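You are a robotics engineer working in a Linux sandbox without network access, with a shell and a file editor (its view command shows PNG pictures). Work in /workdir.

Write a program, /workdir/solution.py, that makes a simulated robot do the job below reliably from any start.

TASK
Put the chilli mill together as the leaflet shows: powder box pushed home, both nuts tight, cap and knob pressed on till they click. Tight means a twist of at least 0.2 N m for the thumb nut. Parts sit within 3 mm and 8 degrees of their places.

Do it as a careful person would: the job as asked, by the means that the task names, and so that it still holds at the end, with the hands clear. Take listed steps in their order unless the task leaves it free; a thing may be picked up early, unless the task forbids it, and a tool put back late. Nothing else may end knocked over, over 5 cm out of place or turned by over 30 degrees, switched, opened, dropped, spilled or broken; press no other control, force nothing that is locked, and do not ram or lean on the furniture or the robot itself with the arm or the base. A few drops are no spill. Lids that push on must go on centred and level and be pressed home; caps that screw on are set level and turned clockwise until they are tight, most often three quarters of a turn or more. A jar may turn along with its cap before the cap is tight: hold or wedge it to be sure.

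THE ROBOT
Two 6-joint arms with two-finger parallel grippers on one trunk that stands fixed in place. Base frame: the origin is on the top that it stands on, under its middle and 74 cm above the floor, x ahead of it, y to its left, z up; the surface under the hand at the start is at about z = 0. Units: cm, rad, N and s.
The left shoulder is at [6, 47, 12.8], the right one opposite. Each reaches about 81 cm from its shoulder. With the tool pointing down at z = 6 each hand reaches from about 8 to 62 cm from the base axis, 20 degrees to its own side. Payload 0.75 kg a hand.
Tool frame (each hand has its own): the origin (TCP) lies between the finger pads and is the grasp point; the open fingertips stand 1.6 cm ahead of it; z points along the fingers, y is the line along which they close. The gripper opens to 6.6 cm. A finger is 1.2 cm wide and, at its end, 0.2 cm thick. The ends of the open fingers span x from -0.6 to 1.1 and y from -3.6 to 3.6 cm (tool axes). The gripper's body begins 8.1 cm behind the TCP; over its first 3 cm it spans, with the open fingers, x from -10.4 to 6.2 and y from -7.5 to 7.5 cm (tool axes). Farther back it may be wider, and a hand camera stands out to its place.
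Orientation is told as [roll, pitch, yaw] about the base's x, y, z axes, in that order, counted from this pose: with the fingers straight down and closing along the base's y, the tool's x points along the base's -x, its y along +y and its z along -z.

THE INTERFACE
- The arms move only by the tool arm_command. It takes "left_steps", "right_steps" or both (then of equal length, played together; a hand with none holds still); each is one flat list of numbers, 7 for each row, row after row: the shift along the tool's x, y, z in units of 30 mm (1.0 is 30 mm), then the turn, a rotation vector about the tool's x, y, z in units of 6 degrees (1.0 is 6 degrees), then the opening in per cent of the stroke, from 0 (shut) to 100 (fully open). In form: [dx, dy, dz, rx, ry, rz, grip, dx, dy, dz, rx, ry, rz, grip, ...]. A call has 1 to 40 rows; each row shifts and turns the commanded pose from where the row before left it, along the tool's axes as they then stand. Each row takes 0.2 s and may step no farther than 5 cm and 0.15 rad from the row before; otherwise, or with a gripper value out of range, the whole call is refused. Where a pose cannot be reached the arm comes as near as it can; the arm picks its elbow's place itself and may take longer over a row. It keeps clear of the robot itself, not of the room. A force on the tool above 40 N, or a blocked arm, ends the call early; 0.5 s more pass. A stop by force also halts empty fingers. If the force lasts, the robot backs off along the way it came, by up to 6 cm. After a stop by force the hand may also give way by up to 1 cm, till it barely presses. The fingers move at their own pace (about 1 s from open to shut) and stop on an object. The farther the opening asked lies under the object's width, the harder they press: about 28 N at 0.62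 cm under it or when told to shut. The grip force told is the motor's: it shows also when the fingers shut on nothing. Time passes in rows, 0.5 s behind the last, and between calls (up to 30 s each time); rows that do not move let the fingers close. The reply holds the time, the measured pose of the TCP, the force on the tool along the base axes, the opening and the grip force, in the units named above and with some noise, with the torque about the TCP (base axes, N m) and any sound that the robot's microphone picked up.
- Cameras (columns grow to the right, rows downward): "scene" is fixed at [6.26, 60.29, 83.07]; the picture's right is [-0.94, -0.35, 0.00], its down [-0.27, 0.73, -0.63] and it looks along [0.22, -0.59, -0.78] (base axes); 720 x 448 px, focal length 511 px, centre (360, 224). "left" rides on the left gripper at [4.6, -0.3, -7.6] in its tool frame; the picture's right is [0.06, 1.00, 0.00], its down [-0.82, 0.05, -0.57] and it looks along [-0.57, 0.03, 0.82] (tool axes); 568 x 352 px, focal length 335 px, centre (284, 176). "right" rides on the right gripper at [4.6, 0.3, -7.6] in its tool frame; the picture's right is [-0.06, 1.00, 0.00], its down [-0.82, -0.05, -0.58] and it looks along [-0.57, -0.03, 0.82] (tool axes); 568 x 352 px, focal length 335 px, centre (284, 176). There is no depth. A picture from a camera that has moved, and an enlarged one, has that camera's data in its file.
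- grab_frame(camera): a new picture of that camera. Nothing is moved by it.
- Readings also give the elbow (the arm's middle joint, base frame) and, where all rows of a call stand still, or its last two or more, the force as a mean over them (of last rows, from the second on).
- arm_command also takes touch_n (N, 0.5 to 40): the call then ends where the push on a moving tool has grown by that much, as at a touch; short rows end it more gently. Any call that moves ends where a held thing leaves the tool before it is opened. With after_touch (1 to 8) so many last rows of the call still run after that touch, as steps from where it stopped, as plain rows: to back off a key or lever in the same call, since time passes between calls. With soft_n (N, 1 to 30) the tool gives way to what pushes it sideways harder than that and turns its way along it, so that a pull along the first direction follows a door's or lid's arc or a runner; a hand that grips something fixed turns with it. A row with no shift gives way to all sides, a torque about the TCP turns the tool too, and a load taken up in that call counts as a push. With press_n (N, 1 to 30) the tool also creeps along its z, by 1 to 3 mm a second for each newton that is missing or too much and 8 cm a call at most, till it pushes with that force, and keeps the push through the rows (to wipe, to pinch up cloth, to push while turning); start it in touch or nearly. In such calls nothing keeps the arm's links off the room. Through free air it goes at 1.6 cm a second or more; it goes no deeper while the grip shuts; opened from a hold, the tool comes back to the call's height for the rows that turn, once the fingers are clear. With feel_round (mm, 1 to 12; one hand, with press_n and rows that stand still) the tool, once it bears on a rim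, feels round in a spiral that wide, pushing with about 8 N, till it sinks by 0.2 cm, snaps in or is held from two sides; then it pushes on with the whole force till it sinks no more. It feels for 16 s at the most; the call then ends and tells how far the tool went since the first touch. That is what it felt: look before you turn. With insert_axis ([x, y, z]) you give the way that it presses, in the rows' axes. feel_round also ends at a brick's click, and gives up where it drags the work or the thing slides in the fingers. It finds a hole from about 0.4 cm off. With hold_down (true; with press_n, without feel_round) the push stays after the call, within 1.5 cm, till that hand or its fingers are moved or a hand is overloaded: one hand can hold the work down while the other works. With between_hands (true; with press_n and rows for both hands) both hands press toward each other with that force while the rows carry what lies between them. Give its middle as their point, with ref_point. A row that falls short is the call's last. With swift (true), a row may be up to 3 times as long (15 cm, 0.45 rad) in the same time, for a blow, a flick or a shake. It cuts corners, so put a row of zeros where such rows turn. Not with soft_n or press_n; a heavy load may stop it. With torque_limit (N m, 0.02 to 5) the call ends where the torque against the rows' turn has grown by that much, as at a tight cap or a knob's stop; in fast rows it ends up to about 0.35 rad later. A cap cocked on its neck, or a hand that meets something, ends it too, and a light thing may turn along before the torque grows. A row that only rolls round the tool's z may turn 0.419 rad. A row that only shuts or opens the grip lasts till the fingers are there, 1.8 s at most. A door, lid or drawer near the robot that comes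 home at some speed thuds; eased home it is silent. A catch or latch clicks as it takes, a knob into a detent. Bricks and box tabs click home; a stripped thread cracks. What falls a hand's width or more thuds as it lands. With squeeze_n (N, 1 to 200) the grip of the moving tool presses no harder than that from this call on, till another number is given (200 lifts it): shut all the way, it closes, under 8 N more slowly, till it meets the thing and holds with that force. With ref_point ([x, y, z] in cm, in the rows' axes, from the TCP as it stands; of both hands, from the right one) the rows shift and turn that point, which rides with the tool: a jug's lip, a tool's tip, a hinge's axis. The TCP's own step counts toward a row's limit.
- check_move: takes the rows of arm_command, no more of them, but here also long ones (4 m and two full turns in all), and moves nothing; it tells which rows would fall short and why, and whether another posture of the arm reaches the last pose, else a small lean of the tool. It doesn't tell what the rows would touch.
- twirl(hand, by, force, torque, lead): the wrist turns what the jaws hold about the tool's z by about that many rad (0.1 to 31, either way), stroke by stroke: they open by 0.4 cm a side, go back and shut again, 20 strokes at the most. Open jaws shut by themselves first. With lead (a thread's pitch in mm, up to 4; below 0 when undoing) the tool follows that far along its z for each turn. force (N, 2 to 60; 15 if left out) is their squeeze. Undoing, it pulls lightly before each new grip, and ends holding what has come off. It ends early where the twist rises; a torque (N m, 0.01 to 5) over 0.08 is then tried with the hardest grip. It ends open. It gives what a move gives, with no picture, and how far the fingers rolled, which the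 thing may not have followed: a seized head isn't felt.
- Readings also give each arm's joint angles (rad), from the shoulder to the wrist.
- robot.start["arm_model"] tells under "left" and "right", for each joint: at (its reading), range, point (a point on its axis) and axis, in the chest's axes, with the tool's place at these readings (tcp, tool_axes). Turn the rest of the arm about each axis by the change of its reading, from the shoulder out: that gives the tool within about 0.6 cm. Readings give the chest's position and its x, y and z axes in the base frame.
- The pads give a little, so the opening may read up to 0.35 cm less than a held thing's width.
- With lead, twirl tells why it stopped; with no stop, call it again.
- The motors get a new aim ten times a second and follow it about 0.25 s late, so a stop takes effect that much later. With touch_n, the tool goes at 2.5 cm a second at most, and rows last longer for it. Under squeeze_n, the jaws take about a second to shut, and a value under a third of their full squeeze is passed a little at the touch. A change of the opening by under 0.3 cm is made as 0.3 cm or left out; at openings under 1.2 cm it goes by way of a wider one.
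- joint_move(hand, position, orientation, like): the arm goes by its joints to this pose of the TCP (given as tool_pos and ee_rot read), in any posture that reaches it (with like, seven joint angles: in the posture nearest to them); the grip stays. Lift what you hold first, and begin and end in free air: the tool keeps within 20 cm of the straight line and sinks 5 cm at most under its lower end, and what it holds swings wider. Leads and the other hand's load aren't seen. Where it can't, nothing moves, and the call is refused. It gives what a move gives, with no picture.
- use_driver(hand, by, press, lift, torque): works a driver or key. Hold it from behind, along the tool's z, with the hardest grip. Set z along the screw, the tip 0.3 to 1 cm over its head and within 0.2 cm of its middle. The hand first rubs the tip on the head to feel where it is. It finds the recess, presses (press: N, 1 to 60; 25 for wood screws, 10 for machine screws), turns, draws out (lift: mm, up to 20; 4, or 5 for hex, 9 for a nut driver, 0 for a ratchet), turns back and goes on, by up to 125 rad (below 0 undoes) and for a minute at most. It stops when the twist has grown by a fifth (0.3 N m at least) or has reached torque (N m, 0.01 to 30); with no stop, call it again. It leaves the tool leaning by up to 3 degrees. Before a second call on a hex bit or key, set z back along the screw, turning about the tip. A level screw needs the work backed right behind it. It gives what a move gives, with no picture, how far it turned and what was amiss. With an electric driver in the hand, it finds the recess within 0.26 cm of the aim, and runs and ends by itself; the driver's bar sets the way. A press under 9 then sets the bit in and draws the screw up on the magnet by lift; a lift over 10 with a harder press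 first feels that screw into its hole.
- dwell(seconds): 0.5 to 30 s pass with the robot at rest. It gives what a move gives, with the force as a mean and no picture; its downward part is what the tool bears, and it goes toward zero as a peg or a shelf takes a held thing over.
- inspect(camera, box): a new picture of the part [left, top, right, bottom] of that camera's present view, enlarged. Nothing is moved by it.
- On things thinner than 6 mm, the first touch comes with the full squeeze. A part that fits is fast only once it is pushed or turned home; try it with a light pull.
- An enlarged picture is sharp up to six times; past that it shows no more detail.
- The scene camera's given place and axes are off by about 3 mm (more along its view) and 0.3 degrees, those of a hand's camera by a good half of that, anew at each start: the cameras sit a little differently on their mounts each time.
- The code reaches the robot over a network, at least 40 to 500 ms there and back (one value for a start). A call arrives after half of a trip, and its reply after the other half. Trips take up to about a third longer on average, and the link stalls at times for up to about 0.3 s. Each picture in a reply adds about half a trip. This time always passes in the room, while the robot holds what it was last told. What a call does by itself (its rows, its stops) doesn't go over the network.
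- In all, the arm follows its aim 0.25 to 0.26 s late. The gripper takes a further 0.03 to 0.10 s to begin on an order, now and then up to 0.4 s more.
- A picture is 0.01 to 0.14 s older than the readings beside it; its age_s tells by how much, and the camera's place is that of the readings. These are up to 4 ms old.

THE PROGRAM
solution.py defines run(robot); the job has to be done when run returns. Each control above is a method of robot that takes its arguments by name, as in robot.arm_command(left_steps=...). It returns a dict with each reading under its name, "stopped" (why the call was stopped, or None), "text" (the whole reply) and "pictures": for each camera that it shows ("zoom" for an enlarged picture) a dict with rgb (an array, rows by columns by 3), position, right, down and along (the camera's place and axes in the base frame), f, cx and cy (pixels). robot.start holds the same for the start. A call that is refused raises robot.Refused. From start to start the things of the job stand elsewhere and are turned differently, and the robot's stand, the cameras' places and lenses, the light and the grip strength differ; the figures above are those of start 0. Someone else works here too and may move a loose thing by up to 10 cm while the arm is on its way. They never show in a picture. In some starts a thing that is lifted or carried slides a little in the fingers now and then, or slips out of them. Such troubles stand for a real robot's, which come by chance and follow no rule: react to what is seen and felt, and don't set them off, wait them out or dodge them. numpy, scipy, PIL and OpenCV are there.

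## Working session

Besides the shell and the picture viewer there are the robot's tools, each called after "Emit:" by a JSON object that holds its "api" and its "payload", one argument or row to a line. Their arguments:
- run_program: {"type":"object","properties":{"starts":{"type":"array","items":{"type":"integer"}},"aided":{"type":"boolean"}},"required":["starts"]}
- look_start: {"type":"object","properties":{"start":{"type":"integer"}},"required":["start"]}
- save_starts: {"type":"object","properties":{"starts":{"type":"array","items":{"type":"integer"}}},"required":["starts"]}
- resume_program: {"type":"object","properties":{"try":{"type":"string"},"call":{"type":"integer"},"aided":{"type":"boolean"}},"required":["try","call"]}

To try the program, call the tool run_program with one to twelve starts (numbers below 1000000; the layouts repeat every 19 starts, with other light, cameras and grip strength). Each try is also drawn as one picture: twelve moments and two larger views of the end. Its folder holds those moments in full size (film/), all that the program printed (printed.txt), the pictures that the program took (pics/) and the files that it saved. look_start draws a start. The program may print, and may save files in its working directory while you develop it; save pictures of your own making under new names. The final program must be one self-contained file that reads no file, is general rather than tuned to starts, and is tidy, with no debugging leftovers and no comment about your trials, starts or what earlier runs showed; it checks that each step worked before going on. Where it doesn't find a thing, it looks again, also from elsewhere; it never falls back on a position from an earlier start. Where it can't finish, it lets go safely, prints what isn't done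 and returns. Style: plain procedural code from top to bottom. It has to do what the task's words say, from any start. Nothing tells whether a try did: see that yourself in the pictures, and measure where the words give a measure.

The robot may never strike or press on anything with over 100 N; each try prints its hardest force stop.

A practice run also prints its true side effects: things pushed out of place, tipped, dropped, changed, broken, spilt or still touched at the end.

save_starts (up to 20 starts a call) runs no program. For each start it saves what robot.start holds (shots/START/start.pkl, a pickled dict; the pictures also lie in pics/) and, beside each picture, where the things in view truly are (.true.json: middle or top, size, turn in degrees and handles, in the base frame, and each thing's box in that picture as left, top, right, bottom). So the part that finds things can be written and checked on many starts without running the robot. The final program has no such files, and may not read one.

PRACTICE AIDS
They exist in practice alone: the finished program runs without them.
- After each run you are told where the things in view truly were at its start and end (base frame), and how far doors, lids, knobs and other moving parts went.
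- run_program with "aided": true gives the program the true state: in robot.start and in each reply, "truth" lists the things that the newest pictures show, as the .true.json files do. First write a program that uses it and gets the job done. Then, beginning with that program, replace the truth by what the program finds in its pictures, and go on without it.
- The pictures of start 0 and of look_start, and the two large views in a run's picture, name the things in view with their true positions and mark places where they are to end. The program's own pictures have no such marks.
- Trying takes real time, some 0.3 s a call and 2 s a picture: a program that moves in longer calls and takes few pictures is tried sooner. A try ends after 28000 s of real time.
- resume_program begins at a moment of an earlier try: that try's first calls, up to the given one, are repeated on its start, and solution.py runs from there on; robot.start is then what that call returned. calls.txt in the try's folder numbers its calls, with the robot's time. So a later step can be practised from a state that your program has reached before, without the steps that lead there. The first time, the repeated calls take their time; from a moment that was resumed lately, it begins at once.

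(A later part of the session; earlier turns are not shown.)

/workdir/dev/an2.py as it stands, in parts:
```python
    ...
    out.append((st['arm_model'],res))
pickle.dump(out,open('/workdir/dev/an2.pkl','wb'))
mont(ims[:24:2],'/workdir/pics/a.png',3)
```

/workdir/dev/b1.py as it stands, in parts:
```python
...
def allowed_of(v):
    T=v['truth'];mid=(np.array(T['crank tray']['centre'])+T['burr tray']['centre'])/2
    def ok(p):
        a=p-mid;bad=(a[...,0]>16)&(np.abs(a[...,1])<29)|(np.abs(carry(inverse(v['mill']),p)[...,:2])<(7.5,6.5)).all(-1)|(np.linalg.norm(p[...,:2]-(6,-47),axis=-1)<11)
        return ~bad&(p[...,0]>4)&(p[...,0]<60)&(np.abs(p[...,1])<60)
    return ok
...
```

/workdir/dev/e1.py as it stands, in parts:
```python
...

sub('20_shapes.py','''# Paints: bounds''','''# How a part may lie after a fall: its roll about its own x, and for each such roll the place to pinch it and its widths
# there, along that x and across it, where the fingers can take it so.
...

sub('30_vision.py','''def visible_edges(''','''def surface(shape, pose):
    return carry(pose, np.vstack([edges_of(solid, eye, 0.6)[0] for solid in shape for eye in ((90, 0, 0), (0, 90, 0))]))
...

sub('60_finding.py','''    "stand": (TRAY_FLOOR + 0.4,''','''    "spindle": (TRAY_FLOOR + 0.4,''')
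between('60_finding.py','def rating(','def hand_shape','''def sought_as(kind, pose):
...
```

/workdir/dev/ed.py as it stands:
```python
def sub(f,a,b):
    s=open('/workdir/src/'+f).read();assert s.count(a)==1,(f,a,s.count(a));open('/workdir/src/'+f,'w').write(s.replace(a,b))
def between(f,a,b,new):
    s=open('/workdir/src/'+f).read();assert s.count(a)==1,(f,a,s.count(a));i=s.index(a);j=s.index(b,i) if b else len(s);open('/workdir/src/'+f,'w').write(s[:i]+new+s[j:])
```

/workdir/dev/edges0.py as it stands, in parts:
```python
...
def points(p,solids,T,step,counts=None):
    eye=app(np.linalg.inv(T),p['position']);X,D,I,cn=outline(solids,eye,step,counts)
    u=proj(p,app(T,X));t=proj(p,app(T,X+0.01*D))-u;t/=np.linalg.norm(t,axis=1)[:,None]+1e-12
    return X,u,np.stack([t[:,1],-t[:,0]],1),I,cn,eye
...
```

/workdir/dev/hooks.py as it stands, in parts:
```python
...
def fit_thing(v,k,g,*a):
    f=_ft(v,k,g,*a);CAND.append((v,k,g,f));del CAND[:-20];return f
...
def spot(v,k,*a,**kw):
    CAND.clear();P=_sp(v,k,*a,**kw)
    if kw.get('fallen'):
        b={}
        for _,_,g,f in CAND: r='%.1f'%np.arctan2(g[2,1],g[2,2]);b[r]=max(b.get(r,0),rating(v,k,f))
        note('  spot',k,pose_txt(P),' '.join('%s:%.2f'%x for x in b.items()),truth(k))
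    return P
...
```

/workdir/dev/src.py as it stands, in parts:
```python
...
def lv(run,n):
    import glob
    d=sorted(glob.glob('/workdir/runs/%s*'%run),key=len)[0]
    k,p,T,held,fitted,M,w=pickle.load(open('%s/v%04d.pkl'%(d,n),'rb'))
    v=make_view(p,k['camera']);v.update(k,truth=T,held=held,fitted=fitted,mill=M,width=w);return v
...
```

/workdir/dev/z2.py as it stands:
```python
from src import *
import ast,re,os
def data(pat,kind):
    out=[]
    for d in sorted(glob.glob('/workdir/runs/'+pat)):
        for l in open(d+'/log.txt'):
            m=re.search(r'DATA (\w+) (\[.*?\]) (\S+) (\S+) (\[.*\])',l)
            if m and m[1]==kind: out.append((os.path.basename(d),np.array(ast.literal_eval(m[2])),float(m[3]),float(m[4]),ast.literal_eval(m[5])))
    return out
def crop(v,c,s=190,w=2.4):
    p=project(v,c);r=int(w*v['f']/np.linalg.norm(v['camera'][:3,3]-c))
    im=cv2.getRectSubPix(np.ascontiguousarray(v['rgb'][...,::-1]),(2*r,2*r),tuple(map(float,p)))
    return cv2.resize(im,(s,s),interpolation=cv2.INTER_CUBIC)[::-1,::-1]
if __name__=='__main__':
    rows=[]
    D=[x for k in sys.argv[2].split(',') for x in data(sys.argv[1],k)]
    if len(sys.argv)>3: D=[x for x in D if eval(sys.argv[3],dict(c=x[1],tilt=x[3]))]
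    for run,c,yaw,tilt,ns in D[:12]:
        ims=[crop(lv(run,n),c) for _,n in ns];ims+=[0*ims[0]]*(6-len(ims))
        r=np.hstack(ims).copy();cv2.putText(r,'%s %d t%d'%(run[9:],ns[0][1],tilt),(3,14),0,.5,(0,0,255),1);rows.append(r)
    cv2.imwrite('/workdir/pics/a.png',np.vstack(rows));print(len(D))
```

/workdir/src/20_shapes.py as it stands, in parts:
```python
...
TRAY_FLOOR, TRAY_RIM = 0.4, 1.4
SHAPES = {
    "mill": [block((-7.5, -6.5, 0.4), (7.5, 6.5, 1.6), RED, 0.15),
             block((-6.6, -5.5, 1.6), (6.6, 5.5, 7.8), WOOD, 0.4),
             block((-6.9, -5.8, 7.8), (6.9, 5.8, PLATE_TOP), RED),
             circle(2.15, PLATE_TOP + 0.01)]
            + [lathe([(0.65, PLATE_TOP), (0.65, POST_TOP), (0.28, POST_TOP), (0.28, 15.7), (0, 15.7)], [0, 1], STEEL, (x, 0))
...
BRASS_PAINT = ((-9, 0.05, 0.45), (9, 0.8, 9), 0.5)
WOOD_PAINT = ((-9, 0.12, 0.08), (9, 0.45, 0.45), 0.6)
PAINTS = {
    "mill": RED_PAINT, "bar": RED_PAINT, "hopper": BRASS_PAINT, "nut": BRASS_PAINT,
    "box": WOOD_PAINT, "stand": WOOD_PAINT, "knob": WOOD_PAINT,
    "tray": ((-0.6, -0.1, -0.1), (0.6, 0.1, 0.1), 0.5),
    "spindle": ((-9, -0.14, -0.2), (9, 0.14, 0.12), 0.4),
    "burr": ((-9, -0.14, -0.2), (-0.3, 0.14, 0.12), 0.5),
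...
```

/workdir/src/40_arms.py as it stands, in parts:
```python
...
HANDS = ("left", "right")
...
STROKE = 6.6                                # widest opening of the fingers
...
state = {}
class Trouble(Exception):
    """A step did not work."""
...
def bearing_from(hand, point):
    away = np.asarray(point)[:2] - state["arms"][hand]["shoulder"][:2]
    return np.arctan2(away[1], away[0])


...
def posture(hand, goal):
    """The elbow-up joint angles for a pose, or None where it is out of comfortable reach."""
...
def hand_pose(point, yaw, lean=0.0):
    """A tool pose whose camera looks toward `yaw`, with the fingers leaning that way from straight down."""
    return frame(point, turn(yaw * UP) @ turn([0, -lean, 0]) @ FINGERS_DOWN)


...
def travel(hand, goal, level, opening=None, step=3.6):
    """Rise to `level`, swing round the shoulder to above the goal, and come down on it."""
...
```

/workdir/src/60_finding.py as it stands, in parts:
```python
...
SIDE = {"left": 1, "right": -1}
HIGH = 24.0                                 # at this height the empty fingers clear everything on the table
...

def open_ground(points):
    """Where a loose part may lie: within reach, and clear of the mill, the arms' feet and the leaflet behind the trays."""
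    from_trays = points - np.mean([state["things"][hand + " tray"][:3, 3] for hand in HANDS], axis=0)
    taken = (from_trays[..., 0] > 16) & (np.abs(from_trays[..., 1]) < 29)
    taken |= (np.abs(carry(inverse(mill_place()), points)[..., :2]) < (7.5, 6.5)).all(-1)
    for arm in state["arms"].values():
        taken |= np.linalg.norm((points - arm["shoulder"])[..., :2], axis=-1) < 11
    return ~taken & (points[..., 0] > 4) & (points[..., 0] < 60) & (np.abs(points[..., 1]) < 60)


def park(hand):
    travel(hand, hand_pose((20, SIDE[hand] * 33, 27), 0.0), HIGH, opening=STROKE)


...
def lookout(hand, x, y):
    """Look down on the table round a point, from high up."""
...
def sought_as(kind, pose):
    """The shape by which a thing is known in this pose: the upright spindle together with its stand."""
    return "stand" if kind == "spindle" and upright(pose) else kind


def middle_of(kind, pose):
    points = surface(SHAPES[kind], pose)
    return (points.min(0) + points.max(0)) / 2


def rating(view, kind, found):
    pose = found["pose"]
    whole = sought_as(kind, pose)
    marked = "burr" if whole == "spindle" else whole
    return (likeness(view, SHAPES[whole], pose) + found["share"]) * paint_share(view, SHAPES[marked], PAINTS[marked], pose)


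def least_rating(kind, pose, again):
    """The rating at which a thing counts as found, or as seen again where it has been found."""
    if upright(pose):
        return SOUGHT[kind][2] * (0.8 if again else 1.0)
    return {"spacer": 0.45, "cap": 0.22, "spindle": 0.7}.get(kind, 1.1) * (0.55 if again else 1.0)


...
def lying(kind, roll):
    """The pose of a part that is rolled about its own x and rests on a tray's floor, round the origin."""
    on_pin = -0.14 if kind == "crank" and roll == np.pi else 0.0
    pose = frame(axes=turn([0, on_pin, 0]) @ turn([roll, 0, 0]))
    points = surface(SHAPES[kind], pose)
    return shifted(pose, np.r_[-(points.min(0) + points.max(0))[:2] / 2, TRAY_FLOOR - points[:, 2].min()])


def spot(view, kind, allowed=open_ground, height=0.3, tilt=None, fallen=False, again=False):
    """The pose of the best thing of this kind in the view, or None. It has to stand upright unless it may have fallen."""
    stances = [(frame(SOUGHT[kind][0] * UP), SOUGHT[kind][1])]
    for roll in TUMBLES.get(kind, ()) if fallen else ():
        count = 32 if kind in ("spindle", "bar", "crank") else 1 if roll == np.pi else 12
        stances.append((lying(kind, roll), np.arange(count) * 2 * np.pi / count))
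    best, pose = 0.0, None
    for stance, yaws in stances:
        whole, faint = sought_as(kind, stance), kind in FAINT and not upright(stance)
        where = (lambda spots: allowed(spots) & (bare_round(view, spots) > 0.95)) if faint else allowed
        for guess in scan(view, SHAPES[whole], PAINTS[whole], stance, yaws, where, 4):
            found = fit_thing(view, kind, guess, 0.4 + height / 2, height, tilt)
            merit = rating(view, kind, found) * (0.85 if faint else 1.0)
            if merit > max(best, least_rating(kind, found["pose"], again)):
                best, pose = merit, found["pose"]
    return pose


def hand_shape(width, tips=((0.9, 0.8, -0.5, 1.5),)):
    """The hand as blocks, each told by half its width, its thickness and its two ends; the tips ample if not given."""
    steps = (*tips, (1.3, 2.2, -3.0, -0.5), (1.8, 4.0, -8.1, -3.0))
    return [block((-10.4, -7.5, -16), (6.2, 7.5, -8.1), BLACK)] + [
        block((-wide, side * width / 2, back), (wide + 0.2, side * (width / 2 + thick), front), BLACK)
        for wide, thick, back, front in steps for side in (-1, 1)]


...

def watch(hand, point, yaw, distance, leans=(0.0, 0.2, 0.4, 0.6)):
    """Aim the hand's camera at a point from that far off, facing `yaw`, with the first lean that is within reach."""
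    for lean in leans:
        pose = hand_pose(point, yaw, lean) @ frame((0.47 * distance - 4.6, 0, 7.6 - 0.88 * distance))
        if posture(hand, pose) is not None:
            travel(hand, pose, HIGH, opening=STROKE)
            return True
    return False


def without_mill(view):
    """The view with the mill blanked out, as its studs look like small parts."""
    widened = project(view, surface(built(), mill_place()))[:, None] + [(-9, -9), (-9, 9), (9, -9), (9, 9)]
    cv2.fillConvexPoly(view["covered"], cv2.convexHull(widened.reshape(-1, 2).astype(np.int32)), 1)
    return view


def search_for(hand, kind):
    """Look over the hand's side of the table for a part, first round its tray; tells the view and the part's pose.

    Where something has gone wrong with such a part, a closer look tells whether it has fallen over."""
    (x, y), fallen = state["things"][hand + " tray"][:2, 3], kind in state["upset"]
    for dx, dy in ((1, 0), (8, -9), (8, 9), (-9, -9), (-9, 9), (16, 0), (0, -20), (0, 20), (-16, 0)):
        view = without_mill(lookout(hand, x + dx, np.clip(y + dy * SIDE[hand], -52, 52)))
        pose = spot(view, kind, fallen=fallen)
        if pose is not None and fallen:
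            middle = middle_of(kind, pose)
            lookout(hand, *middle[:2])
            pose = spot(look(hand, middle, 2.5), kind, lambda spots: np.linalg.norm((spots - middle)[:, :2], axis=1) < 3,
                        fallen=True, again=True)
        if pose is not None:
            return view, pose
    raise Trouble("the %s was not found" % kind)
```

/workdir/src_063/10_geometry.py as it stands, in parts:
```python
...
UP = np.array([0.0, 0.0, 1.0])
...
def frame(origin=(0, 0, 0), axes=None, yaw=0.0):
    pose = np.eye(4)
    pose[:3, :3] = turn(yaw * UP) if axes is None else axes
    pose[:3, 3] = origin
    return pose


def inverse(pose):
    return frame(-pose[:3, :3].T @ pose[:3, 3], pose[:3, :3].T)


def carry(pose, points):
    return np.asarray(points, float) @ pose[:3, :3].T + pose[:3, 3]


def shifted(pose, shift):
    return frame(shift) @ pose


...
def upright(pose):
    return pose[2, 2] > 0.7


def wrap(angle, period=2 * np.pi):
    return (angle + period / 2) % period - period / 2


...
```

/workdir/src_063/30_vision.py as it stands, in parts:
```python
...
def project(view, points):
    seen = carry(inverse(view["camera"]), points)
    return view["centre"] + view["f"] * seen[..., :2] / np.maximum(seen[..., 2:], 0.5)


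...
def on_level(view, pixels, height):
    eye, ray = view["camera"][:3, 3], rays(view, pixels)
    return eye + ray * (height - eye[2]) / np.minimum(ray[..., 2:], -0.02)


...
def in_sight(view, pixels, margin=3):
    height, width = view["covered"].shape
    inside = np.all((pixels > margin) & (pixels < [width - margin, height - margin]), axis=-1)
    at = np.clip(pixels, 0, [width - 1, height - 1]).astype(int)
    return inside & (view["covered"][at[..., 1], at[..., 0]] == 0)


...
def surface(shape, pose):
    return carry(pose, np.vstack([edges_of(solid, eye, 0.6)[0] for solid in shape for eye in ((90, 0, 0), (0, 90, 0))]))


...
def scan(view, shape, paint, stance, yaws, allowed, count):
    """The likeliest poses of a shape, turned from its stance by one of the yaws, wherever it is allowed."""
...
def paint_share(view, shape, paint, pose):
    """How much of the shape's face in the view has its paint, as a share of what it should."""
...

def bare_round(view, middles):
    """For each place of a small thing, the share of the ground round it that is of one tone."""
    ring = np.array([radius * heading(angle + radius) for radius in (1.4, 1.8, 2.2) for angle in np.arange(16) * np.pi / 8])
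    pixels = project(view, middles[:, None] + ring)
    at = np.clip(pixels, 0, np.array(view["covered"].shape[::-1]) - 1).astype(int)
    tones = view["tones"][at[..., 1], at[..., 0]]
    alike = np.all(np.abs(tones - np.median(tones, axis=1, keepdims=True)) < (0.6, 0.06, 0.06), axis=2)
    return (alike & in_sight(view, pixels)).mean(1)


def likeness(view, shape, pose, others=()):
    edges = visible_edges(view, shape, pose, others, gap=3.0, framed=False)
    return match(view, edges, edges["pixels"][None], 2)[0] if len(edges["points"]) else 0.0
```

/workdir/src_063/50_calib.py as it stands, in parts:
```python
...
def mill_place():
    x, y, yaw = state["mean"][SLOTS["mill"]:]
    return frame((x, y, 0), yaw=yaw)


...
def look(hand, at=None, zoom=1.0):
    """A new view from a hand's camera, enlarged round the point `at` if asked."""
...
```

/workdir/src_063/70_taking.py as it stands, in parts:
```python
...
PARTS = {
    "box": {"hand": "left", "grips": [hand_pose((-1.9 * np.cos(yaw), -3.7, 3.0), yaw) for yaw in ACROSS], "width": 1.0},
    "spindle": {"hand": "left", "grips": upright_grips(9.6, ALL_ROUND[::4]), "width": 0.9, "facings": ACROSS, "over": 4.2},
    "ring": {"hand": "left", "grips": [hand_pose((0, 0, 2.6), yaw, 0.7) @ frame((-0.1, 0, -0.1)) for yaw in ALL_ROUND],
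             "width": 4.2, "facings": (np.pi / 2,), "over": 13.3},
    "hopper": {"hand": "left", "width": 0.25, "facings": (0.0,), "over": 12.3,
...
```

```bash
cd /workdir && cat dev/ed.py && grep -n "watch(\|FAINT\|bare_round\|open_ground" src/*.py && python3 - <<'EOF'
import sys;sys.path.insert(0,'/workdir/dev')
from ed import *
between('30_vision.py','def bare_round(','def likeness(','''def specks(view, allowed, count):
    """The places where something small and grey shows best: those whose edges, away from any colour, run all ways."""
    scale = view["f"] / np.linalg.norm(on_level(view, np.array(view["covered"].shape[::-1]) / 2, 1.2) - view["camera"][:3, 3])
    tones = cv2.GaussianBlur(view["tones"] - view["white"].astype(np.float32), (0, 0), 0.12 * scale)
    coloured = (tones[..., 1] > 0.13) | (tones[..., 2] > 0.2) | (view["covered"] > 0)
    grey = cv2.dilate(coloured.astype(np.uint8), np.ones((5, 5))) == 0
    slopes = np.array([cv2.Sobel(tones[..., 0], -1, dx, 1 - dx, scale=scale / 8) * grey for dx in (1, 0)])
    gx, gy = slopes / np.sqrt((slopes ** 2).sum(0) + 0.15 ** 2)
    xx, xy, yy = (cv2.GaussianBlur(product, (0, 0), 0.6 * scale) for product in (gx * gx, gx * gy, gy * gy))
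    pixels = np.argwhere(view["covered"] == 0)[:, ::-1]
    spots = on_level(view, pixels, 1.2)
    merit = ((xx + yy) / 2 - np.hypot((xx - yy) / 2, xy))[view["covered"] == 0] * allowed(spots) * in_sight(view, pixels, 8)
    places = []
    while len(places) < count and merit.max() > 0.03:
        places.append(spots[merit.argmax()])
        merit *= np.linalg.norm(spots - places[-1], axis=1) > 2.2
    return places


''')
sub('20_shapes.py','''WOOD_PAINT = ((-9, 0.12, 0.08), (9, 0.45, 0.45), 0.6)
''','''WOOD_PAINT = ((-9, 0.12, 0.08), (9, 0.45, 0.45), 0.6)
GREY_PAINT = ((-0.75, -0.14, -0.25), (9, 0.1, 0.1), 0.5)
''')
between('60_finding.py','def open_ground(','def park(','''def taken_up(points, margin=0.0):
    """Which points lie over the mill, or by the leaflet that leans back behind the trays."""
    ahead, aside, up = (points - np.mean([state["things"][hand + " tray"][:3, 3] for hand in HANDS], axis=0)).T
    over_mill = (np.abs(carry(inverse(mill_place()), points)[:, :2]) < np.array([7.5, 6.5]) + margin).all(1)
    return over_mill | (ahead > 15.5 + up / 2) & (np.abs(aside) < 29)


def open_ground(points):
    """Where a loose part may lie: within reach, and clear of the mill, the leaflet and the arms' feet."""
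    clear = ~taken_up(points)
    for arm in state["arms"].values():
        clear &= np.linalg.norm((points - arm["shoulder"])[:, :2], axis=1) > 11
    return clear & (points[:, 0] > 4) & (points[:, 0] < 60) & (np.abs(points[:, 1]) < 60)


''')
sub('60_finding.py','''    marked = "burr" if whole == "spindle" else whole
    return (likeness(view, SHAPES[whole], pose) + found["share"]) * paint_share(view, SHAPES[marked], PAINTS[marked], pose)
''','''    marked = "burr" if whole == "spindle" else whole
    paint = GREY_PAINT if kind in FAINT and (plain or not upright(pose)) else PAINTS[marked]
    return (likeness(view, SHAPES[whole], pose) + found["share"]) * paint_share(view, SHAPES[marked], paint, pose)
''')
sub('60_finding.py','def rating(view, kind, found):\n','def rating(view, kind, found, plain=False):\n    """How well the view shows a fitted thing\'s edges and paint; of a faint one that is all grey if `plain`."""\n')
sub('60_finding.py','''{"spacer": 0.45, "cap": 0.22, "spindle": 0.7}.get(kind, 1.1)''','''(0.7 if kind in ("spindle", *FAINT) else 1.1)''')
sub('60_finding.py','''        whole, faint = sought_as(kind, stance), kind in FAINT and not upright(stance)
        where = (lambda spots: allowed(spots) & (bare_round(view, spots) > 0.95)) if faint else allowed
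        for guess in scan(view, SHAPES[whole], PAINTS[whole], stance, yaws, where, 4):
            found = fit_thing(view, kind, guess, 0.4 + height / 2, height, tilt)
            merit = rating(view, kind, found) * (0.85 if faint else 1.0)
''','''        whole = sought_as(kind, stance)
        for guess in scan(view, SHAPES[whole], PAINTS[whole], stance, yaws, allowed, 4):
            found = fit_thing(view, kind, guess, 0.4 + height / 2, height, tilt)
            merit = rating(view, kind, found)
''')
between('60_finding.py','def watch(hand','def without_mill(','''def watch(hand, point, yaw, distance, leans=(0.0, 0.2, 0.4, 0.6), allowed=lambda pose: True):
    """Aim the hand's camera at a point from that far off, facing `yaw`, with the first lean that is within reach."""
    for lean in leans:
        pose = hand_pose(point, yaw, lean) @ frame((0.47 * distance - 4.6, 0, 7.6 - 0.88 * distance))
        if posture(hand, pose) is not None and allowed(pose):
            travel(hand, pose, HIGH, opening=STROKE)
            return True
    return False


def roomy(pose):
    return not taken_up(surface(hand_shape(STROKE), pose), 3.0).any()


def study_faint(hand, kind, place):
    """The pose of a faint part at this place, standing or lying, or None; told by close looks from three sides."""
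    stances = [frame(TRAY_FLOOR * UP)] + [frame(yaw=yaw) @ lying(kind, np.pi / 2) for yaw in np.arange(12) * np.pi / 6]
    ratings = np.zeros((0, len(stances)))
    for aside in (0, -1.7, 1.7, -1.1, 1.1, -0.5, 0.5):
        if len(ratings) < 3 and watch(hand, place, bearing_from(hand, place) + aside, 22, (0.3, 0.2, 0.1), roomy):
            view = look(hand, place, 3.0)
            fits = [fit_thing(view, kind, shifted(stance, (place - middle_of(kind, stance)) * [1, 1, 0] - 0.2 * UP), 0.5, 0.3)
                    for stance in stances]
            ratings = np.vstack([ratings, [rating(view, kind, found, plain=True) for found in fits]])
            if ratings.mean(0).max() < 0.5:
                break
            pose = fits[ratings.mean(0).argmax()]["pose"]
            place = (place + middle_of(kind, pose)) / 2
    return pose if len(ratings) and ratings.mean(0).max() > 0.88 else None


''')
between('60_finding.py','def search_for(','\0','') if False else None
s=open('/workdir/src/60_finding.py').read();i=s.index('def search_for(')
open('/workdir/src/60_finding.py','w').write(s[:i]+'''def spot_faint(hand, view, kind, count, studied):
    """The pose of a faint part that may have fallen, by a study of the likeliest places that are not yet studied."""
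    standing = spot(view, kind)
    for place in ([] if standing is None else [middle_of(kind, standing)]) + specks(view, open_ground, count):
        if all(np.linalg.norm((place - earlier)[:2]) > 1.2 for earlier in studied):
            studied.append(place)
            pose = study_faint(hand, kind, place)
            if pose is not None:
                return pose
    return None


def spot_fallen(hand, view, kind):
    """The pose of a part that may have fallen, by a closer look at the likeliest place."""
    pose = spot(view, kind, fallen=True)
    if pose is None:
        return None
    middle = middle_of(kind, pose)
    lookout(hand, *middle[:2])
    return spot(look(hand, middle, 2.5), kind, lambda spots: np.linalg.norm((spots - middle)[:, :2], axis=1) < 3,
                fallen=True, again=True)


def search_for(hand, kind):
    """Look over the hand's side of the table for a part, first round its tray; tells the view and the part's pose.

    Where something has gone wrong with such a part, closer looks tell whether it has fallen over."""
    (x, y), studied = state["things"][hand + " tray"][:2, 3], []
    for count in (3, 7) if kind in FAINT and kind in state["upset"] else (0,):
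        for dx, dy in ((1, 0), (8, -9), (8, 9), (-9, -9), (-9, 9), (16, 0), (0, -20), (0, 20), (-16, 0)):
            view = without_mill(lookout(hand, x + dx, np.clip(y + dy * SIDE[hand], -52, 52)))
            if count:
                pose = spot_faint(hand, view, kind, count, studied)
            else:
                pose = spot_fallen(hand, view, kind) if kind in state["upset"] else spot(view, kind)
            if pose is not None:
                return view, pose
    raise Trouble("the %s was not found" % kind)


''')
EOF
grep -n "open_ground\|taken_up" src/*.py dev/hooks.py dev/d*.py
```

```text
def sub(f,a,b):
    s=open('/workdir/src/'+f).read();assert s.count(a)==1,(f,a,s.count(a));open('/workdir/src/'+f,'w').write(s.replace(a,b))
def between(f,a,b,new):
    s=open('/workdir/src/'+f).read();assert s.count(a)==1,(f,a,s.count(a));i=s.index(a);j=s.index(b,i) if b else len(s);open('/workdir/src/'+f,'w').write(s[:i]+new+s[j:])
src/30_vision.py:339:def bare_round(view, middles):
src/60_finding.py:22:FAINT = ("spacer", "cap")                   # on their sides these hardly stand out from the tray
src/60_finding.py:34:def open_ground(points):
src/60_finding.py:114:def spot(view, kind, allowed=open_ground, height=0.3, tilt=None, fallen=False, again=False):
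src/60_finding.py:122:        whole, faint = sought_as(kind, stance), kind in FAINT and not upright(stance)
src/60_finding.py:123:        where = (lambda spots: allowed(spots) & (bare_round(view, spots) > 0.95)) if faint else allowed
src/60_finding.py:262:def watch(hand, point, yaw, distance, leans=(0.0, 0.2, 0.4, 0.6)):
src/75_fitting.py:8:    if not any(watch(hand, carry(mill_place(), point), yaw + swing, 31, leans) for swing in (0, 0.3, -0.3)):
src/60_finding.py:34:def taken_up(points, margin=0.0):
src/60_finding.py:41:def open_ground(points):
src/60_finding.py:43:    clear = ~taken_up(points)
src/60_finding.py:121:def spot(view, kind, allowed=open_ground, height=0.3, tilt=None, fallen=False, again=False):
src/60_finding.py:279:    return not taken_up(surface(hand_shape(STROKE), pose), 3.0).any()
src/60_finding.py:309:    for place in ([] if standing is None else [middle_of(kind, standing)]) + specks(view, open_ground, count):
dev/d1.py:20:def spot(v,k,allowed=open_ground,*a,**kw):
dev/d2.py:31:            if (not mat or not inside) and open_ground(np.r_[p,0][None])[0] and np.linalg.norm(p-mill_place()[:2,3])>20 and 22<np.linalg.norm(p-(6,-47))<45 and p[1]>-57: return p
```

```bash
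cd /workdir && python3 - <<'EOF'
import sys;sys.path.insert(0,'/workdir/dev')
from ed import *
between('60_finding.py','def study_faint(','def without_mill(','''def study_faint(hand, kind, place):
    """The likeliest pose of a faint part at this place, standing or lying, and its rating; by looks from three sides."""
    stances = [frame(TRAY_FLOOR * UP)] + [frame(yaw=yaw) @ lying(kind, np.pi / 2) for yaw in np.arange(12) * np.pi / 6]
    ratings, merit, pose = [], 0.0, None
    for aside in (0, -1.7, 1.7, -1.1, 1.1, -0.5, 0.5):
        if watch(hand, place, bearing_from(hand, place) + aside, 22, (0.3, 0.2, 0.1), roomy):
            view = look(hand, place, 3.0)
            fits = [fit_thing(view, kind, shifted(stance, (place - middle_of(kind, stance)) * [1, 1, 0] - 0.2 * UP), 0.5, 0.3)
                    for stance in stances]
            ratings.append([rating(view, kind, found, plain=True) for found in fits])
            merit, pose = np.mean(ratings, axis=0).max(), fits[np.mean(ratings, axis=0).argmax()]["pose"]
            place = (place + middle_of(kind, pose)) / 2
            if len(ratings) == 3 or merit < 0.5:
                break
    return pose, merit


''')
between('60_finding.py','def spot_faint(','def spot_fallen(','''def spot_faint(hand, view, kind, count, least, studied):
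    """The pose of a faint part that may have fallen, by a study of so many of the likeliest places; or None."""
    standing = spot(view, kind)
    for place in ([] if standing is None else [middle_of(kind, standing)]) + specks(view, open_ground, count):
        if all(np.linalg.norm((place - earlier)[:2]) > 1.2 for earlier in studied):
            studied.append(place)
            pose, merit = study_faint(hand, kind, place)
            if merit > least:
                return pose
    return None


''')
between('60_finding.py','def search_for(',None,'''def lookouts(hand):
    """Views of the hand's side of the table, first those round its tray."""
    x, y = state["things"][hand + " tray"][:2, 3]
    for dx, dy in ((1, 0), (8, -9), (8, 9), (-9, -9), (-9, 9), (16, 0), (0, -20), (0, 20), (-16, 0)):
        yield without_mill(lookout(hand, x + dx, np.clip(y + dy * SIDE[hand], -52, 52)))


def search_for(hand, kind):
    """Look for a part; tells the view and the part's pose.

    Where something has gone wrong on this side, closer looks tell whether the part has fallen over."""
    studying = kind in FAINT and any(PARTS[upset]["hand"] == hand for upset in state["upset"])
    for count, least in ((3, 0.9), (7, 0.78))[:1 + studying]:
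        studied = []
        for view in lookouts(hand):
            if studying:
                pose = spot_faint(hand, view, kind, count, least, studied)
            else:
                pose = spot_fallen(hand, view, kind) if kind in state["upset"] else spot(view, kind)
            if pose is not None:
                return view, pose
    raise Trouble("the %s was not found" % kind)


''')
EOF
cd dev && cat > b7.py <<'EOF'
from z2 import *
import src
from b1 import allowed_of
kind=sys.argv[1];out=[]
for run,c,yaw,tilt,ns in data('06[45]*',kind):
    far=lv(run,ns[0][1])
    if not in_sight(far,project(far,c),10): far=lv(run,ns[1][1]-1)
    P=specks(far,allowed_of(far),7);r=next((i for i,p in enumerate(P) if np.linalg.norm((p-c)[:2])<1.8),None)
    V=[lv(run,n) for t,n in ns if t=='side'];V=V[1:2]+V[:1]+V[2:]
    src.watch=lambda *a:len(V)>0;src.look=lambda *a:V.pop(0);src.bearing_from=lambda *a:0
    if r is None: print(kind,run[9:],ns[0][1],'NO SPECK',len(P));continue
    pose,m=study_faint('right',kind,P[r]);ax=np.degrees(np.arctan2(pose[1,0],pose[0,0]))
    ok=upright(pose)==(tilt<30) and (tilt<30 or abs(wrap(ax-yaw,180))<10)
    out.append(m)
    if not ok or m<1.1: print(kind,run[9:],ns[0][1],int(tilt),'tray' if c[2]>1.15 else 'mat ','rank',r,len(P),(P[r]-c)[:2],'ok ' if ok else 'BAD','%.2f'%m,middle_of(kind,pose)-c,round(wrap(ax-yaw,180)),flush=True)
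print(np.array(sorted(out)))
EOF
(OMP_NUM_THREADS=1 python3 b7.py spacer > /tmp/b5s.txt 2>&1 &) ; OMP_NUM_THREADS=1 python3 b7.py cap > /tmp/b5c.txt 2>&1; sleep 8; cat /tmp/b5s.txt /tmp/b5c.txt
```

```text
spacer 124 292 90 tray rank 3 7 [ 0.26 -1.18] ok  1.00 [-0.19  0.41 -0.1 ] 0
spacer 124 315 90 tray rank 6 7 [-0.01  0.48] BAD 0.10 [ 0.09  0.74 -0.21] -42
[0.1  1.   1.14 1.14 1.16 1.17 1.18 1.19 1.2  1.21 1.21 1.22 1.23 1.24 1.25 1.27 1.28 1.28 1.31 1.34 1.39 1.41 1.68 1.68 1.69 1.7  1.71 1.72 1.72 1.8  1.81 1.84 1.87 1.97 1.97 2.   2.07]
cap 140 62 0 mat  rank 0 7 [0.37 0.6 ] ok  1.09 [ 0.32 -0.36  0.16] 18
cap 140 154 NO SPECK 7
cap 124 103 0 mat  rank 1 7 [-0.52 -0.67] ok  0.97 [-0.07  0.26  0.08] -55
cap 135 97 0 mat  rank 0 7 [ 0.18 -0.27] ok  0.93 [0.64 0.23 0.15] -80
cap 136 117 0 mat  rank 0 7 [ 0.65 -0.12] ok  0.81 [ 0.39 -0.05  0.12] -46
cap 152 97 0 mat  rank 3 7 [-0.71  0.33] ok  1.04 [-0.19  0.18  0.14] 40
cap 152 154 0 mat  rank 1 7 [0.37 0.49] ok  0.99 [-0.03  0.48  0.32] 29
[0.81 0.93 0.97 0.99 1.04 1.09 1.11 1.21 1.26 1.29 1.29 1.29 1.29 1.29 1.3  1.3  1.3  1.33 1.37 1.4  1.42 1.42 1.43 1.43 1.47 1.49 1.49 1.5  1.51 1.51 1.51 1.52 1.56 1.56 1.57 1.57 1.59 1.6  1.6 ]
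```

```bash
cd /workdir && cat src/75_fitting.py src/80_steps.py
```

```text
# ---------------------------------------------------------------- bringing a held part to its seat

def watch_mill(hand, point):
    """Set this hand's camera on a point of the mill, from its own side, while the other hand works there."""
    make_room(other(hand))
    yaw = yaw_of(mill_place()) + SIDE[hand] * np.pi / 2
    leans = (0.3, 0.4, 0.5) if point[2] < 8 else (0.6, 0.5, 0.7, 0.4)
    if not any(watch(hand, carry(mill_place(), point), yaw + swing, 31, leans) for swing in (0, 0.3, -0.3)):
        raise Trouble("the %s hand cannot watch the mill" % hand)
    set_mill_place(mill_place(), 0.5, 0.03)
    if sight_mill(look(hand)) is None:
        raise Trouble("the mill is not to be seen")
    state["watcher"] = (hand, point)


def anchor(view):
    """Set the view's camera so that it shows the mill just where that is taken to be, if it shows enough of it."""
    found = fit_mill(view, mill_place())
    if found["share"] < 0.4 or found["count"] < 25:
        return False
    view["camera"] = mill_place() @ inverse(found["pose"]) @ view["camera"]
    return True


def both_views(hand):
    """An enlarged view from the other hand, which watches, and this hand's own: those that show the mill."""
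    watched = look(other(hand), carry(mill_place(), state["watcher"][1]), 1.8)
    sight_mill(watched, learning=False)
    return [view for view in (watched, look(hand)) if anchor(view)]


def measure(views, name, guess, doubt):
    mill = (built(name), mill_place())
    return fit(views, SHAPES[kind_of(name)], guess, doubt, lambda view: in_the_way(view, name) + [mill])


def grip_doubt(hand, slip):
    """The doubt of the held part's pose: a little all round, and `slip` in the plane of the finger pads.

    The box's droop is left out: it shows badly from behind, and the mill's ledge takes it up."""
    rocking = 0 if state["arms"][hand]["held"]["name"] == "box" else slip / 8
    motion = lever(held_pose(hand)[:3, 3] - tool(hand)[:3, 3]) @ np.kron(np.eye(2), tool(hand)[:3, :3])
    return spread(0.12, 0.006) + motion @ spread((slip, 0, slip), (rocking, slip / 4, slip / 12)) @ motion.T


def gauge(hand):
    """Measure how the held part lies toward the mill; tells whether it was seen in the hand."""
    held, views = state["arms"][hand]["held"], both_views(hand)
    firm, slipped = (measure(views, held["name"], held_pose(hand), grip_doubt(hand, slip)) for slip in (0.04, 0.4))
    found = slipped if slipped["share"] > firm["share"] + 0.06 else firm
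    seen = holds(hand, held["width"]) and found["count"] > 11 and found["share"] > (0.27 if found["count"] > 40 else 0.38)
    if seen:
        held["pose"] = inverse(tool(hand)) @ found["pose"]
    return seen


def above(hand, seat, height):
    """The tool's pose that holds the part that high over its seat."""
    return tool_for(hand, shifted(mill_place() @ seat, height * UP))


def height_over(hand, seat):
    return held_pose(hand)[2, 3] - seat[2, 3]


def bring(hand, name, seat):
    """Carry the held part in from the hand's own side, to hang over its seat."""
    hover = within_reach(hand, above(hand, seat, PARTS[kind_of(name)]["over"] + SAG))
    travel(hand, shifted(hover, -8 * SIDE[hand] * mill_place()[:3, 1]), hover[2, 3])
    slide(hand, hover, step=2.0)
    view = look(hand)
    found = fit_mill(view, mill_place())
    if found["share"] > 0.55 and found["count"] > 25:
        learn(view, found)


def foot(hand):
    return state["arms"][hand]["held"]["pose"][:3, 3]


def sink(hand, seat, height, step, within, give):
    """Creep down till the held part is that high over its seat, keeping its foot over the seat."""
    count = max(1, int(np.ceil((height_over(hand, seat) - height) / step)))
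    creep(hand, above(hand, seat, height), foot(hand), gaps=step * np.arange(count)[::-1], within=within, give=give)


def enter(hand, seat, mouth, wide, swing):
    """Lower the held part into a fit that begins `mouth` over its seat.

    On the rim it is rubbed round lightly, in circles of up to `wide`, and turned to and fro by up to `swing`."""
    sink(hand, seat, mouth + 0.15, 0.35, 0.1 if wide >= 0.25 else 0.3, 0.04)
    nudge(hand, [above(hand, seat, mouth - depth) for depth in (0.1, 0.4)], foot(hand), give=0.03, rest=1)
    rounds = 3 if swing else 1
    for share in (0.0, 0.3, 0.55, 0.8, 1.0):
        height = height_over(hand, seat)
        if height < mouth - 0.22:
            return True
        ring = [shifted(seat, share * wide * heading(rounds * angle)) @ frame(yaw=share * swing * np.sin(angle))
                for angle in np.linspace(0, 2 * np.pi, 12 * rounds + 2 if share else 0)]
        poses = [above(hand, place, height - (0.1 if share else 0.25)) for place in ring + [seat]]
        nudge(hand, poses, foot(hand), RUBBING if share else FINE, 0.06, rest=1)
    return height_over(hand, seat) < mouth - 0.22


def lower(hand, seat, height):
    """Go straight down from where the fit has taken the part, till it is that high over its seat."""
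    goal = shifted(tool(hand), (height - height_over(hand, seat)) * UP)
    nudge(hand, line(tool(hand), goal, 0.4), foot(hand))
    nudge(hand, [goal], foot(hand), give=0.03, rest=1)


def place_of(hand, name, seat):
    """The pose in the mill's frame of a part that lies at or near its seat, or None if it isn't seen there."""
    views = both_views(hand)
    close, askew = (measure(views, name, mill_place() @ seat, doubt)
                    for doubt in (spread(0.2, 0.025), spread((0.25, 0.25, 0.6), (0.13, 0.13, 0.1))))
    found = askew if askew["share"] > close["share"] + 0.1 else close
    return inverse(mill_place()) @ found["pose"] if found["share"] > 0.42 else None


def seated(hand, name, seat, proud=0.0):
    """Look, twice if need be, whether the part lies at its seat or up to `proud` over it; if so, note where it is.

    The knob's seat leans with the crank, and is known less well than the others."""
    seat, slack = (state["fitted"]["crank"] @ frame((PIN_X, 0, 0.7)), 1.5) if name == "knob" else (seat, 1.0)
    seat = shifted(seat, proud / 2 * UP)
    for _ in range(2):
        pose = place_of(hand, name, seat)
        if pose is not None:
            miss = inverse(seat) @ pose
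            aside, height = np.linalg.norm(miss[:2, 3]), abs(miss[2, 3]) - proud / 2
            if aside < 0.27 * slack and height < 0.35 * slack and tilt_of(miss) < 0.1 * slack:
                state["fitted"][name] = pose
                return True
    return False


# ---------------------------------------------------------------- the steps of the leaflet

# For each part that goes on from above: the height over its seat at which it is first measured, the fits that it
# passes on its way down (height, width of the search, turn of the search), and the height at which it is let go.
WAYS_DOWN = {
    "spindle": (4.2, [(1.6, 0.25, 0)], -0.1),
    "ring": (3.5, [(0.8, 0.25, 0)], 0.1),
    "hopper": (4.5, [(1.3, 0.25, 0)], -0.05),
    "bar": (6.7, [(5.75, 0.25, 0), (4.35, 0.15, 0), (2.75, 0.15, 0)], -0.05),
    "nut": (2.8, [(1.15, 0.25, 0)], 0.35),
    "spacer": (6.0, [(5.05, 0.25, 0), (3.65, 0.15, 0), (2.05, 0.15, 0)], 0.0),
    "crank": (4.0, [(3.0, 0.25, 0), (1.6, 0.15, 0.8)], 0.0),
    "cap": (2.5, [(1.45, 0.25, 0)], 0.45),
    "knob": (4.0, [(2.0, 0.25, 0)], 0.55),
}
STUDS = 1.85                                # how high the studs stand over the posts
ROLL_END = 2.7                              # how far the last joint turns either way in a stroke
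NUT_GAP = 3.5                               # at this opening the fingers clear both the nut and the spindle
TIGHT = 0.22                                # N m as read: what the task asks, and the wrist's own friction
BOX_CORNER = np.array([3.6, 5.8, 0.0])      # the corner of the box that goes in first


def onto_studs(hand, seat):
    """Lower the bar along the spindle till both studs are in its holes; one that misses tips the bar in the fingers."""
    for wide in (0.0, 0.14, 0.28):
        sink(hand, seat, STUDS + 0.15, 0.35, 0.3, 0.04)
        spiral = [above(hand, shifted(seat, wide * share * heading(13 * share)) @ frame(yaw=wide / 8 * np.sin(19 * share)),
                        STUDS + 0.1 - 0.65 * share) for share in np.linspace(0, 1, 30 if wide else 3)]
        nudge(hand, spiral, foot(hand), RUBBING if wide else FINE, 0.05, rest=1)
        if gauge(hand) and height_over(hand, seat) + POST_X * abs(held_pose(hand)[2, 0]) < STUDS - 0.12:
            return True
        slide(hand, above(hand, seat, STUDS + 0.9), 0.5)
        gauge(hand)
    return False


def go_down(hand, name, seat):
    """Measure the held part over its seat and lower it through its fits; tells whether it went through them all."""
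    near, fits, rest = WAYS_DOWN[kind_of(name)]
    if abs(height_over(hand, seat) - near) > 0.6:
        slide(hand, above(hand, seat, near), 1.5)
    insist(gauge(hand) or gauge(hand), "the %s is not seen in the hand" % name)
    sink(hand, seat, fits[0][0] + 0.7, 0.5, 0.3, 0.015)
    insist(gauge(hand) or gauge(hand), "the %s is not seen in the hand" % name)
    if not all(enter(hand, seat, mouth, wide, swing) for mouth, wide, swing in fits):
        return False
    if name == "bar" and not onto_studs(hand, seat):
        return False
    lower(hand, seat, rest)
    return True


def lift_off(hand, height):
    """Draw the held part straight up till its foot is that high over the table."""
    relax(hand)
    draw(hand, max(height - held_pose(hand)[2, 3], 0.3) * UP, 0.8)


def lies_home(hand, name, seat):
    """Whether the lowered part, still in the fingers, is down and level."""
    gauge(hand)
    return height_over(hand, seat) < WAYS_DOWN[kind_of(name)][2] + 0.55 and tilt_of(held_pose(hand)) < 0.1


def put_on(hand, name, seat):
    """Lower the part that hangs over the mill into its place, with a new start if it catches while it is held.

    The later starts are aimed a little aside, as the part may be measured wrongly in the same way each time."""
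    for aside in ((0, 0), (0, 0), (0, 0.12), (0, -0.12), (0.12, 0), (-0.12, 0)):
        aim = shifted(seat, (*aside, 0))
        home = go_down(hand, name, aim) and (kind_of(name) == "nut" or lies_home(hand, name, aim))
        if home or not holds(hand, state["arms"][hand]["held"]["width"]):
            return
        lift_off(hand, seat[2, 3] + WAYS_DOWN[kind_of(name)][0])
    raise Trouble("the %s does not go into its place" % name)


def leave(hand, name):
    return let_go(hand, PARTS[kind_of(name)]["width"] + (0.8 if name == "ring" else 1.3), -6.5 * tool(hand)[:3, 2])


def take_again(hand, held, grip):
    """Take hold of a part on the mill once more, with the tool at this pose."""
    slide(hand, within_reach(hand, along(grip, -2.5)), 1.5)
    creep(hand, grip, way=grip[:3, 2], gaps=(1.6, 0.8, 0.3, 0.0), within=0.1)
    set_fingers(hand, 0, squeeze_n=200)
    state["arms"][hand]["held"] = held
    insist(holds(hand, held["width"]), "the %s is not in its place" % held["name"])


def fit_loose(hand, name, proud=0.0):
    """Lay a part in its place, or up to `proud` over it; tells its seat and where the hand let go."""
    seat = take(hand, name)
    held = dict(state["arms"][hand]["held"])
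    bring(hand, name, seat)
    for _ in range(3):
        put_on(hand, name, seat)
        release = leave(hand, name)
        if seated(hand, name, seat, proud):
            return seat, release
        pose = place_of(hand, name, shifted(seat, (proud / 2 + 0.5) * UP))
        take_again(hand, dict(held), release if pose is None else mill_place() @ pose @ inverse(held["pose"]))
        lift_off(hand, seat[2, 3] + WAYS_DOWN[kind_of(name)][0])
    raise Trouble("the %s does not stay in its place" % name)


def box_at(hand, depth, height, aside=0.0, yaw=0.0):
    """The tool's pose that holds the box, nose down a little, with a far corner that deep in the mill and that far aside."""
    corner = frame((BOX_CORNER[0] + aside, FACE_Y + depth, 1.6 + height), turn(yaw * UP) @ turn([-0.03, 0, 0]))
    return tool_for(hand, mill_place() @ corner @ frame(-BOX_CORNER))


def start_box(hand):
    """Feed the held box into its opening, or draw it out again; tells whether it went in.

    It is set on the ledge askew, goes in with one corner, is laid against that side of the opening and is straightened."""
    slide(hand, box_at(hand, -2.4, 1.1, -0.45, 0.16), 1.0)
    insist(gauge(hand) or gauge(hand), "the box is not seen in the hand")
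    corner = carry(state["arms"][hand]["held"]["pose"], BOX_CORNER)
    creep(hand, box_at(hand, -0.45, 1.1, -0.45, 0.16), corner, mill_place()[:3, 1], gaps=(1.1, 0.5, 0.0), within=0.12)
    for stop in ((-0.45, -0.25, -0.45, 0.16), (0.65, -0.25, -0.45, 0.16), (0.65, -0.25, 0.6, 0.16),
                 (1.1, -0.2, 0.5, 0.08), (2.4, -0.15, 0.1, 0.0)):
        slide(hand, box_at(hand, *stop), 0.4)
    if gauge(hand) and carry(inverse(mill_place()) @ held_pose(hand), BOX_CORNER * (0, 1, 0))[1] > FACE_Y + 1.4:
        return True
    draw(hand, -5 * mill_place()[:3, 1] + 0.2 * UP, 0.8)
    return False


def push_box(hand):
    """Push the box home with a fingertip on either side of its knob, and look whether it is there."""
    def pushing(depth):
        return mill_place() @ hand_pose((0, FACE_Y - 0.6 + depth, 3.9), np.pi / 2, 0.6) @ frame((0.3, 0, -1.5))

    travel(hand, pushing(-6.5), 12, opening=3.4)
    slide(hand, pushing(-0.6), 1.0)
    for depth in (-0.3, 0.0, 0.3, 0.6):
        follow(hand, [pushing(depth)], allow=FINE)
    draw(hand, -6 * tool(hand)[:3, 2], 2.5)
    slide(hand, mill_place() @ hand_pose((0, FACE_Y - 8, 14), np.pi / 2, 0.25), opening=STROKE)
    axes = np.kron(np.eye(2), mill_place()[:3, :3])
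    sliding = axes @ spread((0.05, 0.5, 0.02), (0.004, 0.004, 0.01)) @ axes.T
    views = both_views(hand)
    found = measure(views, "box", mill_place() @ SEATS["box"], sliding)
    return found["share"] > 0.3 and (inverse(mill_place()) @ found["pose"])[1, 3] > SEATS["box"][1, 3] - 0.2


def fit_box(hand, name):
    seat = take(hand, name)
    travel(hand, box_at(hand, -4.5, 1.6, -0.45, 0.16), 10)
    insist(start_box(hand) or start_box(hand), "the box does not go into the mill")
    slide(hand, box_at(hand, 5.4, -0.15), 1.0)
    leave(hand, name)
    state["fitted"][name] = seat
    insist(any(push_box(hand) for _ in range(3)), "the box is not home")


def shift_grip(hand, nut, roll_to):
    """Let go of the nut, roll the wrist back above it and set the fingers round it anew, by sight; tells where it is."""
    set_fingers(hand, NUT_GAP)
    draw(hand, nut + 3.7 * UP - tool(hand)[:3, 3], 1.0)
    roll(hand, roll_to - state["arms"][hand]["joints"][5], NUT_GAP)
    seen = seen_at(look(hand), "nut", frame(nut), 0.4, 0.25)
    nut = nut if seen is None else seen[:3, 3]
    creep(hand, hand_pose(nut + 2.05 * UP, facing(tool(hand))), gaps=(0.9, 0.3, 0.0), within=0.12, give=0.025, beyond=0.2)
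    return nut


def tighten(hand):
    """Turn the nut on in small steps with the hardest grip; tells the greatest twist that it has taken."""
    twists = []
    while len(twists) < 2 or len(twists) < 12 and twists[-1] < 0.35:
        twists.append(roll(hand, 0.04, 0, squeeze_n=200)[hand + "_moment"][2])
    return np.sort(twists)[-2:].mean()


def screw_down(hand, name, seat):
    """Run the nut down its stud in long strokes of the wrist and tighten it; tells the twist that it has taken."""
    arm, twists, stiff = state["arms"][hand], [], False
    nut, arm["held"] = held_pose(hand)[:3, 3], None
    relax(hand)
    for stroke in range(18):
        nut = shift_grip(hand, nut, 0.0 if stiff else -ROLL_END)
        twist = tighten(hand) if stiff else 0.0
        if twist > 0.14:
            twists.append(twist)
            if twist > 0.29 or len(twists) == 3:
                break
            roll(hand, 0.4, 0, squeeze_n=200)
            continue
        reply = roll(hand, ROLL_END - arm["joints"][5], 0, squeeze_n=14, torque_limit=0.12)
        stiff = bool(reply["stopped"]) or reply[hand + "_moment"][2] > 0.14 or stroke > 8
        if holds(hand, PARTS["nut"]["width"]):
            state["fitted"][name] = seat
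        elif name not in state["fitted"]:
            break
    return max(twists, default=0.0)


def fit_nut(hand, name):
    seat = take(hand, name)
    bring(hand, name, seat)
    put_on(hand, name, seat)
    twist = screw_down(hand, name, seat)
    leave(hand, name)
    insist(twist > TIGHT and seated(hand, name, seat), "the %s is not tight" % name)


def point_crank(hand):
    """Turn the crank by its hub till it points to the mill's back."""
    fitted = state["fitted"]
    for turns_left in range(4, -1, -1):
        found = measure(both_views(hand), "crank", mill_place() @ fitted["crank"], spread(0.08, (0.035, 0.035, 0.12)))
        fitted["crank"] = inverse(mill_place()) @ found["pose"]
        miss = wrap(yaw_of(SEATS["crank"]) - yaw_of(fitted["crank"]))
        if found["share"] > 0.35 and abs(miss) < (0.035 if turns_left > 2 else 0.07 if turns_left else 0.11):
            return
        if found["share"] > 0.35 and turns_left:
            hub = mill_place() @ hand_pose(SEATS["crank"][:3, 3] + 2.2 * UP, yaw_of(fitted["crank"]) + np.pi)
            travel(hand, within_reach(hand, shifted(hub, 4.5 * UP)), 0, opening=4.0)
            if creep(hand, hub, gaps=(2.8, 1.5, 0.6, 0.0), within=0.1) < 0.4:
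                roll(hand, -miss, 0, squeeze_n=14)
                fitted.update({name: frame(yaw=miss) @ fitted[name] for name in ("crank", "knob") if name in fitted})
            let_go(hand, 3.6, 5 * UP)
    raise Trouble("the crank does not point to the mill's back")


def fit_crank(hand, name):
    fit_loose(hand, name)
    point_crank(hand)


def set_on_pin(hand, name):
    """Set a part that has to be pressed home on its pin, and note where the shut fingertips would meet its top."""
    seat, release = fit_loose(hand, name, 0.8)
    top = seat[2, 3] + 0.25 + SHAPES[name][0]["profile"][:, 1].max()
    state["touches"][name] = hand_pose((*release[:2, 3], top + FINGERTIP), facing(release))
    return seat


def press(hand, name):
    """Set the shut fingertips on a part and press ever harder; tells whether it has clicked."""
    touch, clicks = state["touches"][name], state["clicks"]
    travel(hand, within_reach(hand, shifted(touch, 2.2 * UP)), 0)
    set_fingers(hand, 0)
    creep(hand, touch, (0, 0, FINGERTIP), gaps=(0.9, 0.4, 0.0))
    for _ in range(28):
        if state["clicks"] > clicks or state["reading"]["stopped"]:
            break
        nudge(hand, [frame((*touch[:2, 3], tool(hand)[2, 3] - 0.3), touch[:3, :3])], (0, 0, FINGERTIP), rest=1)
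    relax(hand)
    draw(hand, touch[:3, 3] + 2.8 * UP - tool(hand)[:3, 3], 1.0)
    set_fingers(hand, STROKE)
    return state["clicks"] > clicks


def fit_cap(hand, name):
    clicks = state["clicks"]
    seat = set_on_pin(hand, name)
    clicked = state["clicks"] > clicks or any(press(hand, name) for _ in range(3))
    insist(clicked and seated(hand, name, seat), "the cap has not clicked home")


def squeeze_knob(hand, seat):
    """Press the knob home between a finger on its top and one under the crank; tells whether it has clicked.

    Pressed from above alone, the crank would lever the cap off."""
    clicks, knob = state["clicks"], carry(mill_place() @ seat, 0.4 * UP)
    approach = yaw_of(mill_place()) - np.pi / 2 + 0.6
    grip = hand_pose(1.5 * UP, approach, np.pi / 2) @ frame(yaw=np.pi / 2) @ PAD
    level = along(shifted(grip, knob), -7)
    upright = hand_pose(level[:3, 3] + 8.5 * UP, approach - np.pi / 2)
    way = line(upright, shifted(level, 5 * UP)) + line(shifted(level, 5 * UP), level)
    travel(hand, within_reach(hand, upright), 0, opening=STROKE)
    follow(hand, way)
    for _ in range(3):
        seen = seen_at(look(hand), "knob", frame(knob), 0.7, 0.7, 0.04)
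        if seen is not None:
            slide(hand, along(shifted(grip, seen[:3, 3]), -3.5), 1.5)
            seen = seen_at(look(hand), "knob", seen, 0.25, 0.25, 0.04)
        if seen is not None:
            creep(hand, shifted(grip, seen[:3, 3]), way=grip[:3, 2], gaps=(2.4, 1.5, 0.7, 0.0), within=0.08)
            play(hand, [], opening=0, rest=4, squeeze_n=200)
            set_fingers(hand, STROKE)
        draw(hand, ((level[:3, 3] - tool(hand)[:3, 3]) @ grip[:3, 2]) * grip[:3, 2], 1.5)
        if state["clicks"] > clicks:
            break
    follow(hand, way[::-1] + [within_reach(hand, upright)])
    return state["clicks"] > clicks


def fit_knob(hand, name):
    point_crank(hand)
    clicks, pops = state["clicks"], state["pops"]
    seat = set_on_pin(hand, name)
    clicked = state["clicks"] > clicks or squeeze_knob(hand, seat) or any(press(hand, name) for _ in range(2))
    insist(clicked, "the knob has not clicked home")
    insist(state["pops"] == pops or any(press(hand, "cap") for _ in range(3)), "the cap has come loose")
    travel(hand, within_reach(hand, shifted(state["touches"]["cap"], 5.5 * UP)), 0, opening=STROKE)
    point_crank(hand)
    insist(seated(hand, name, seat_of(name)), "the knob is not in its place")
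```

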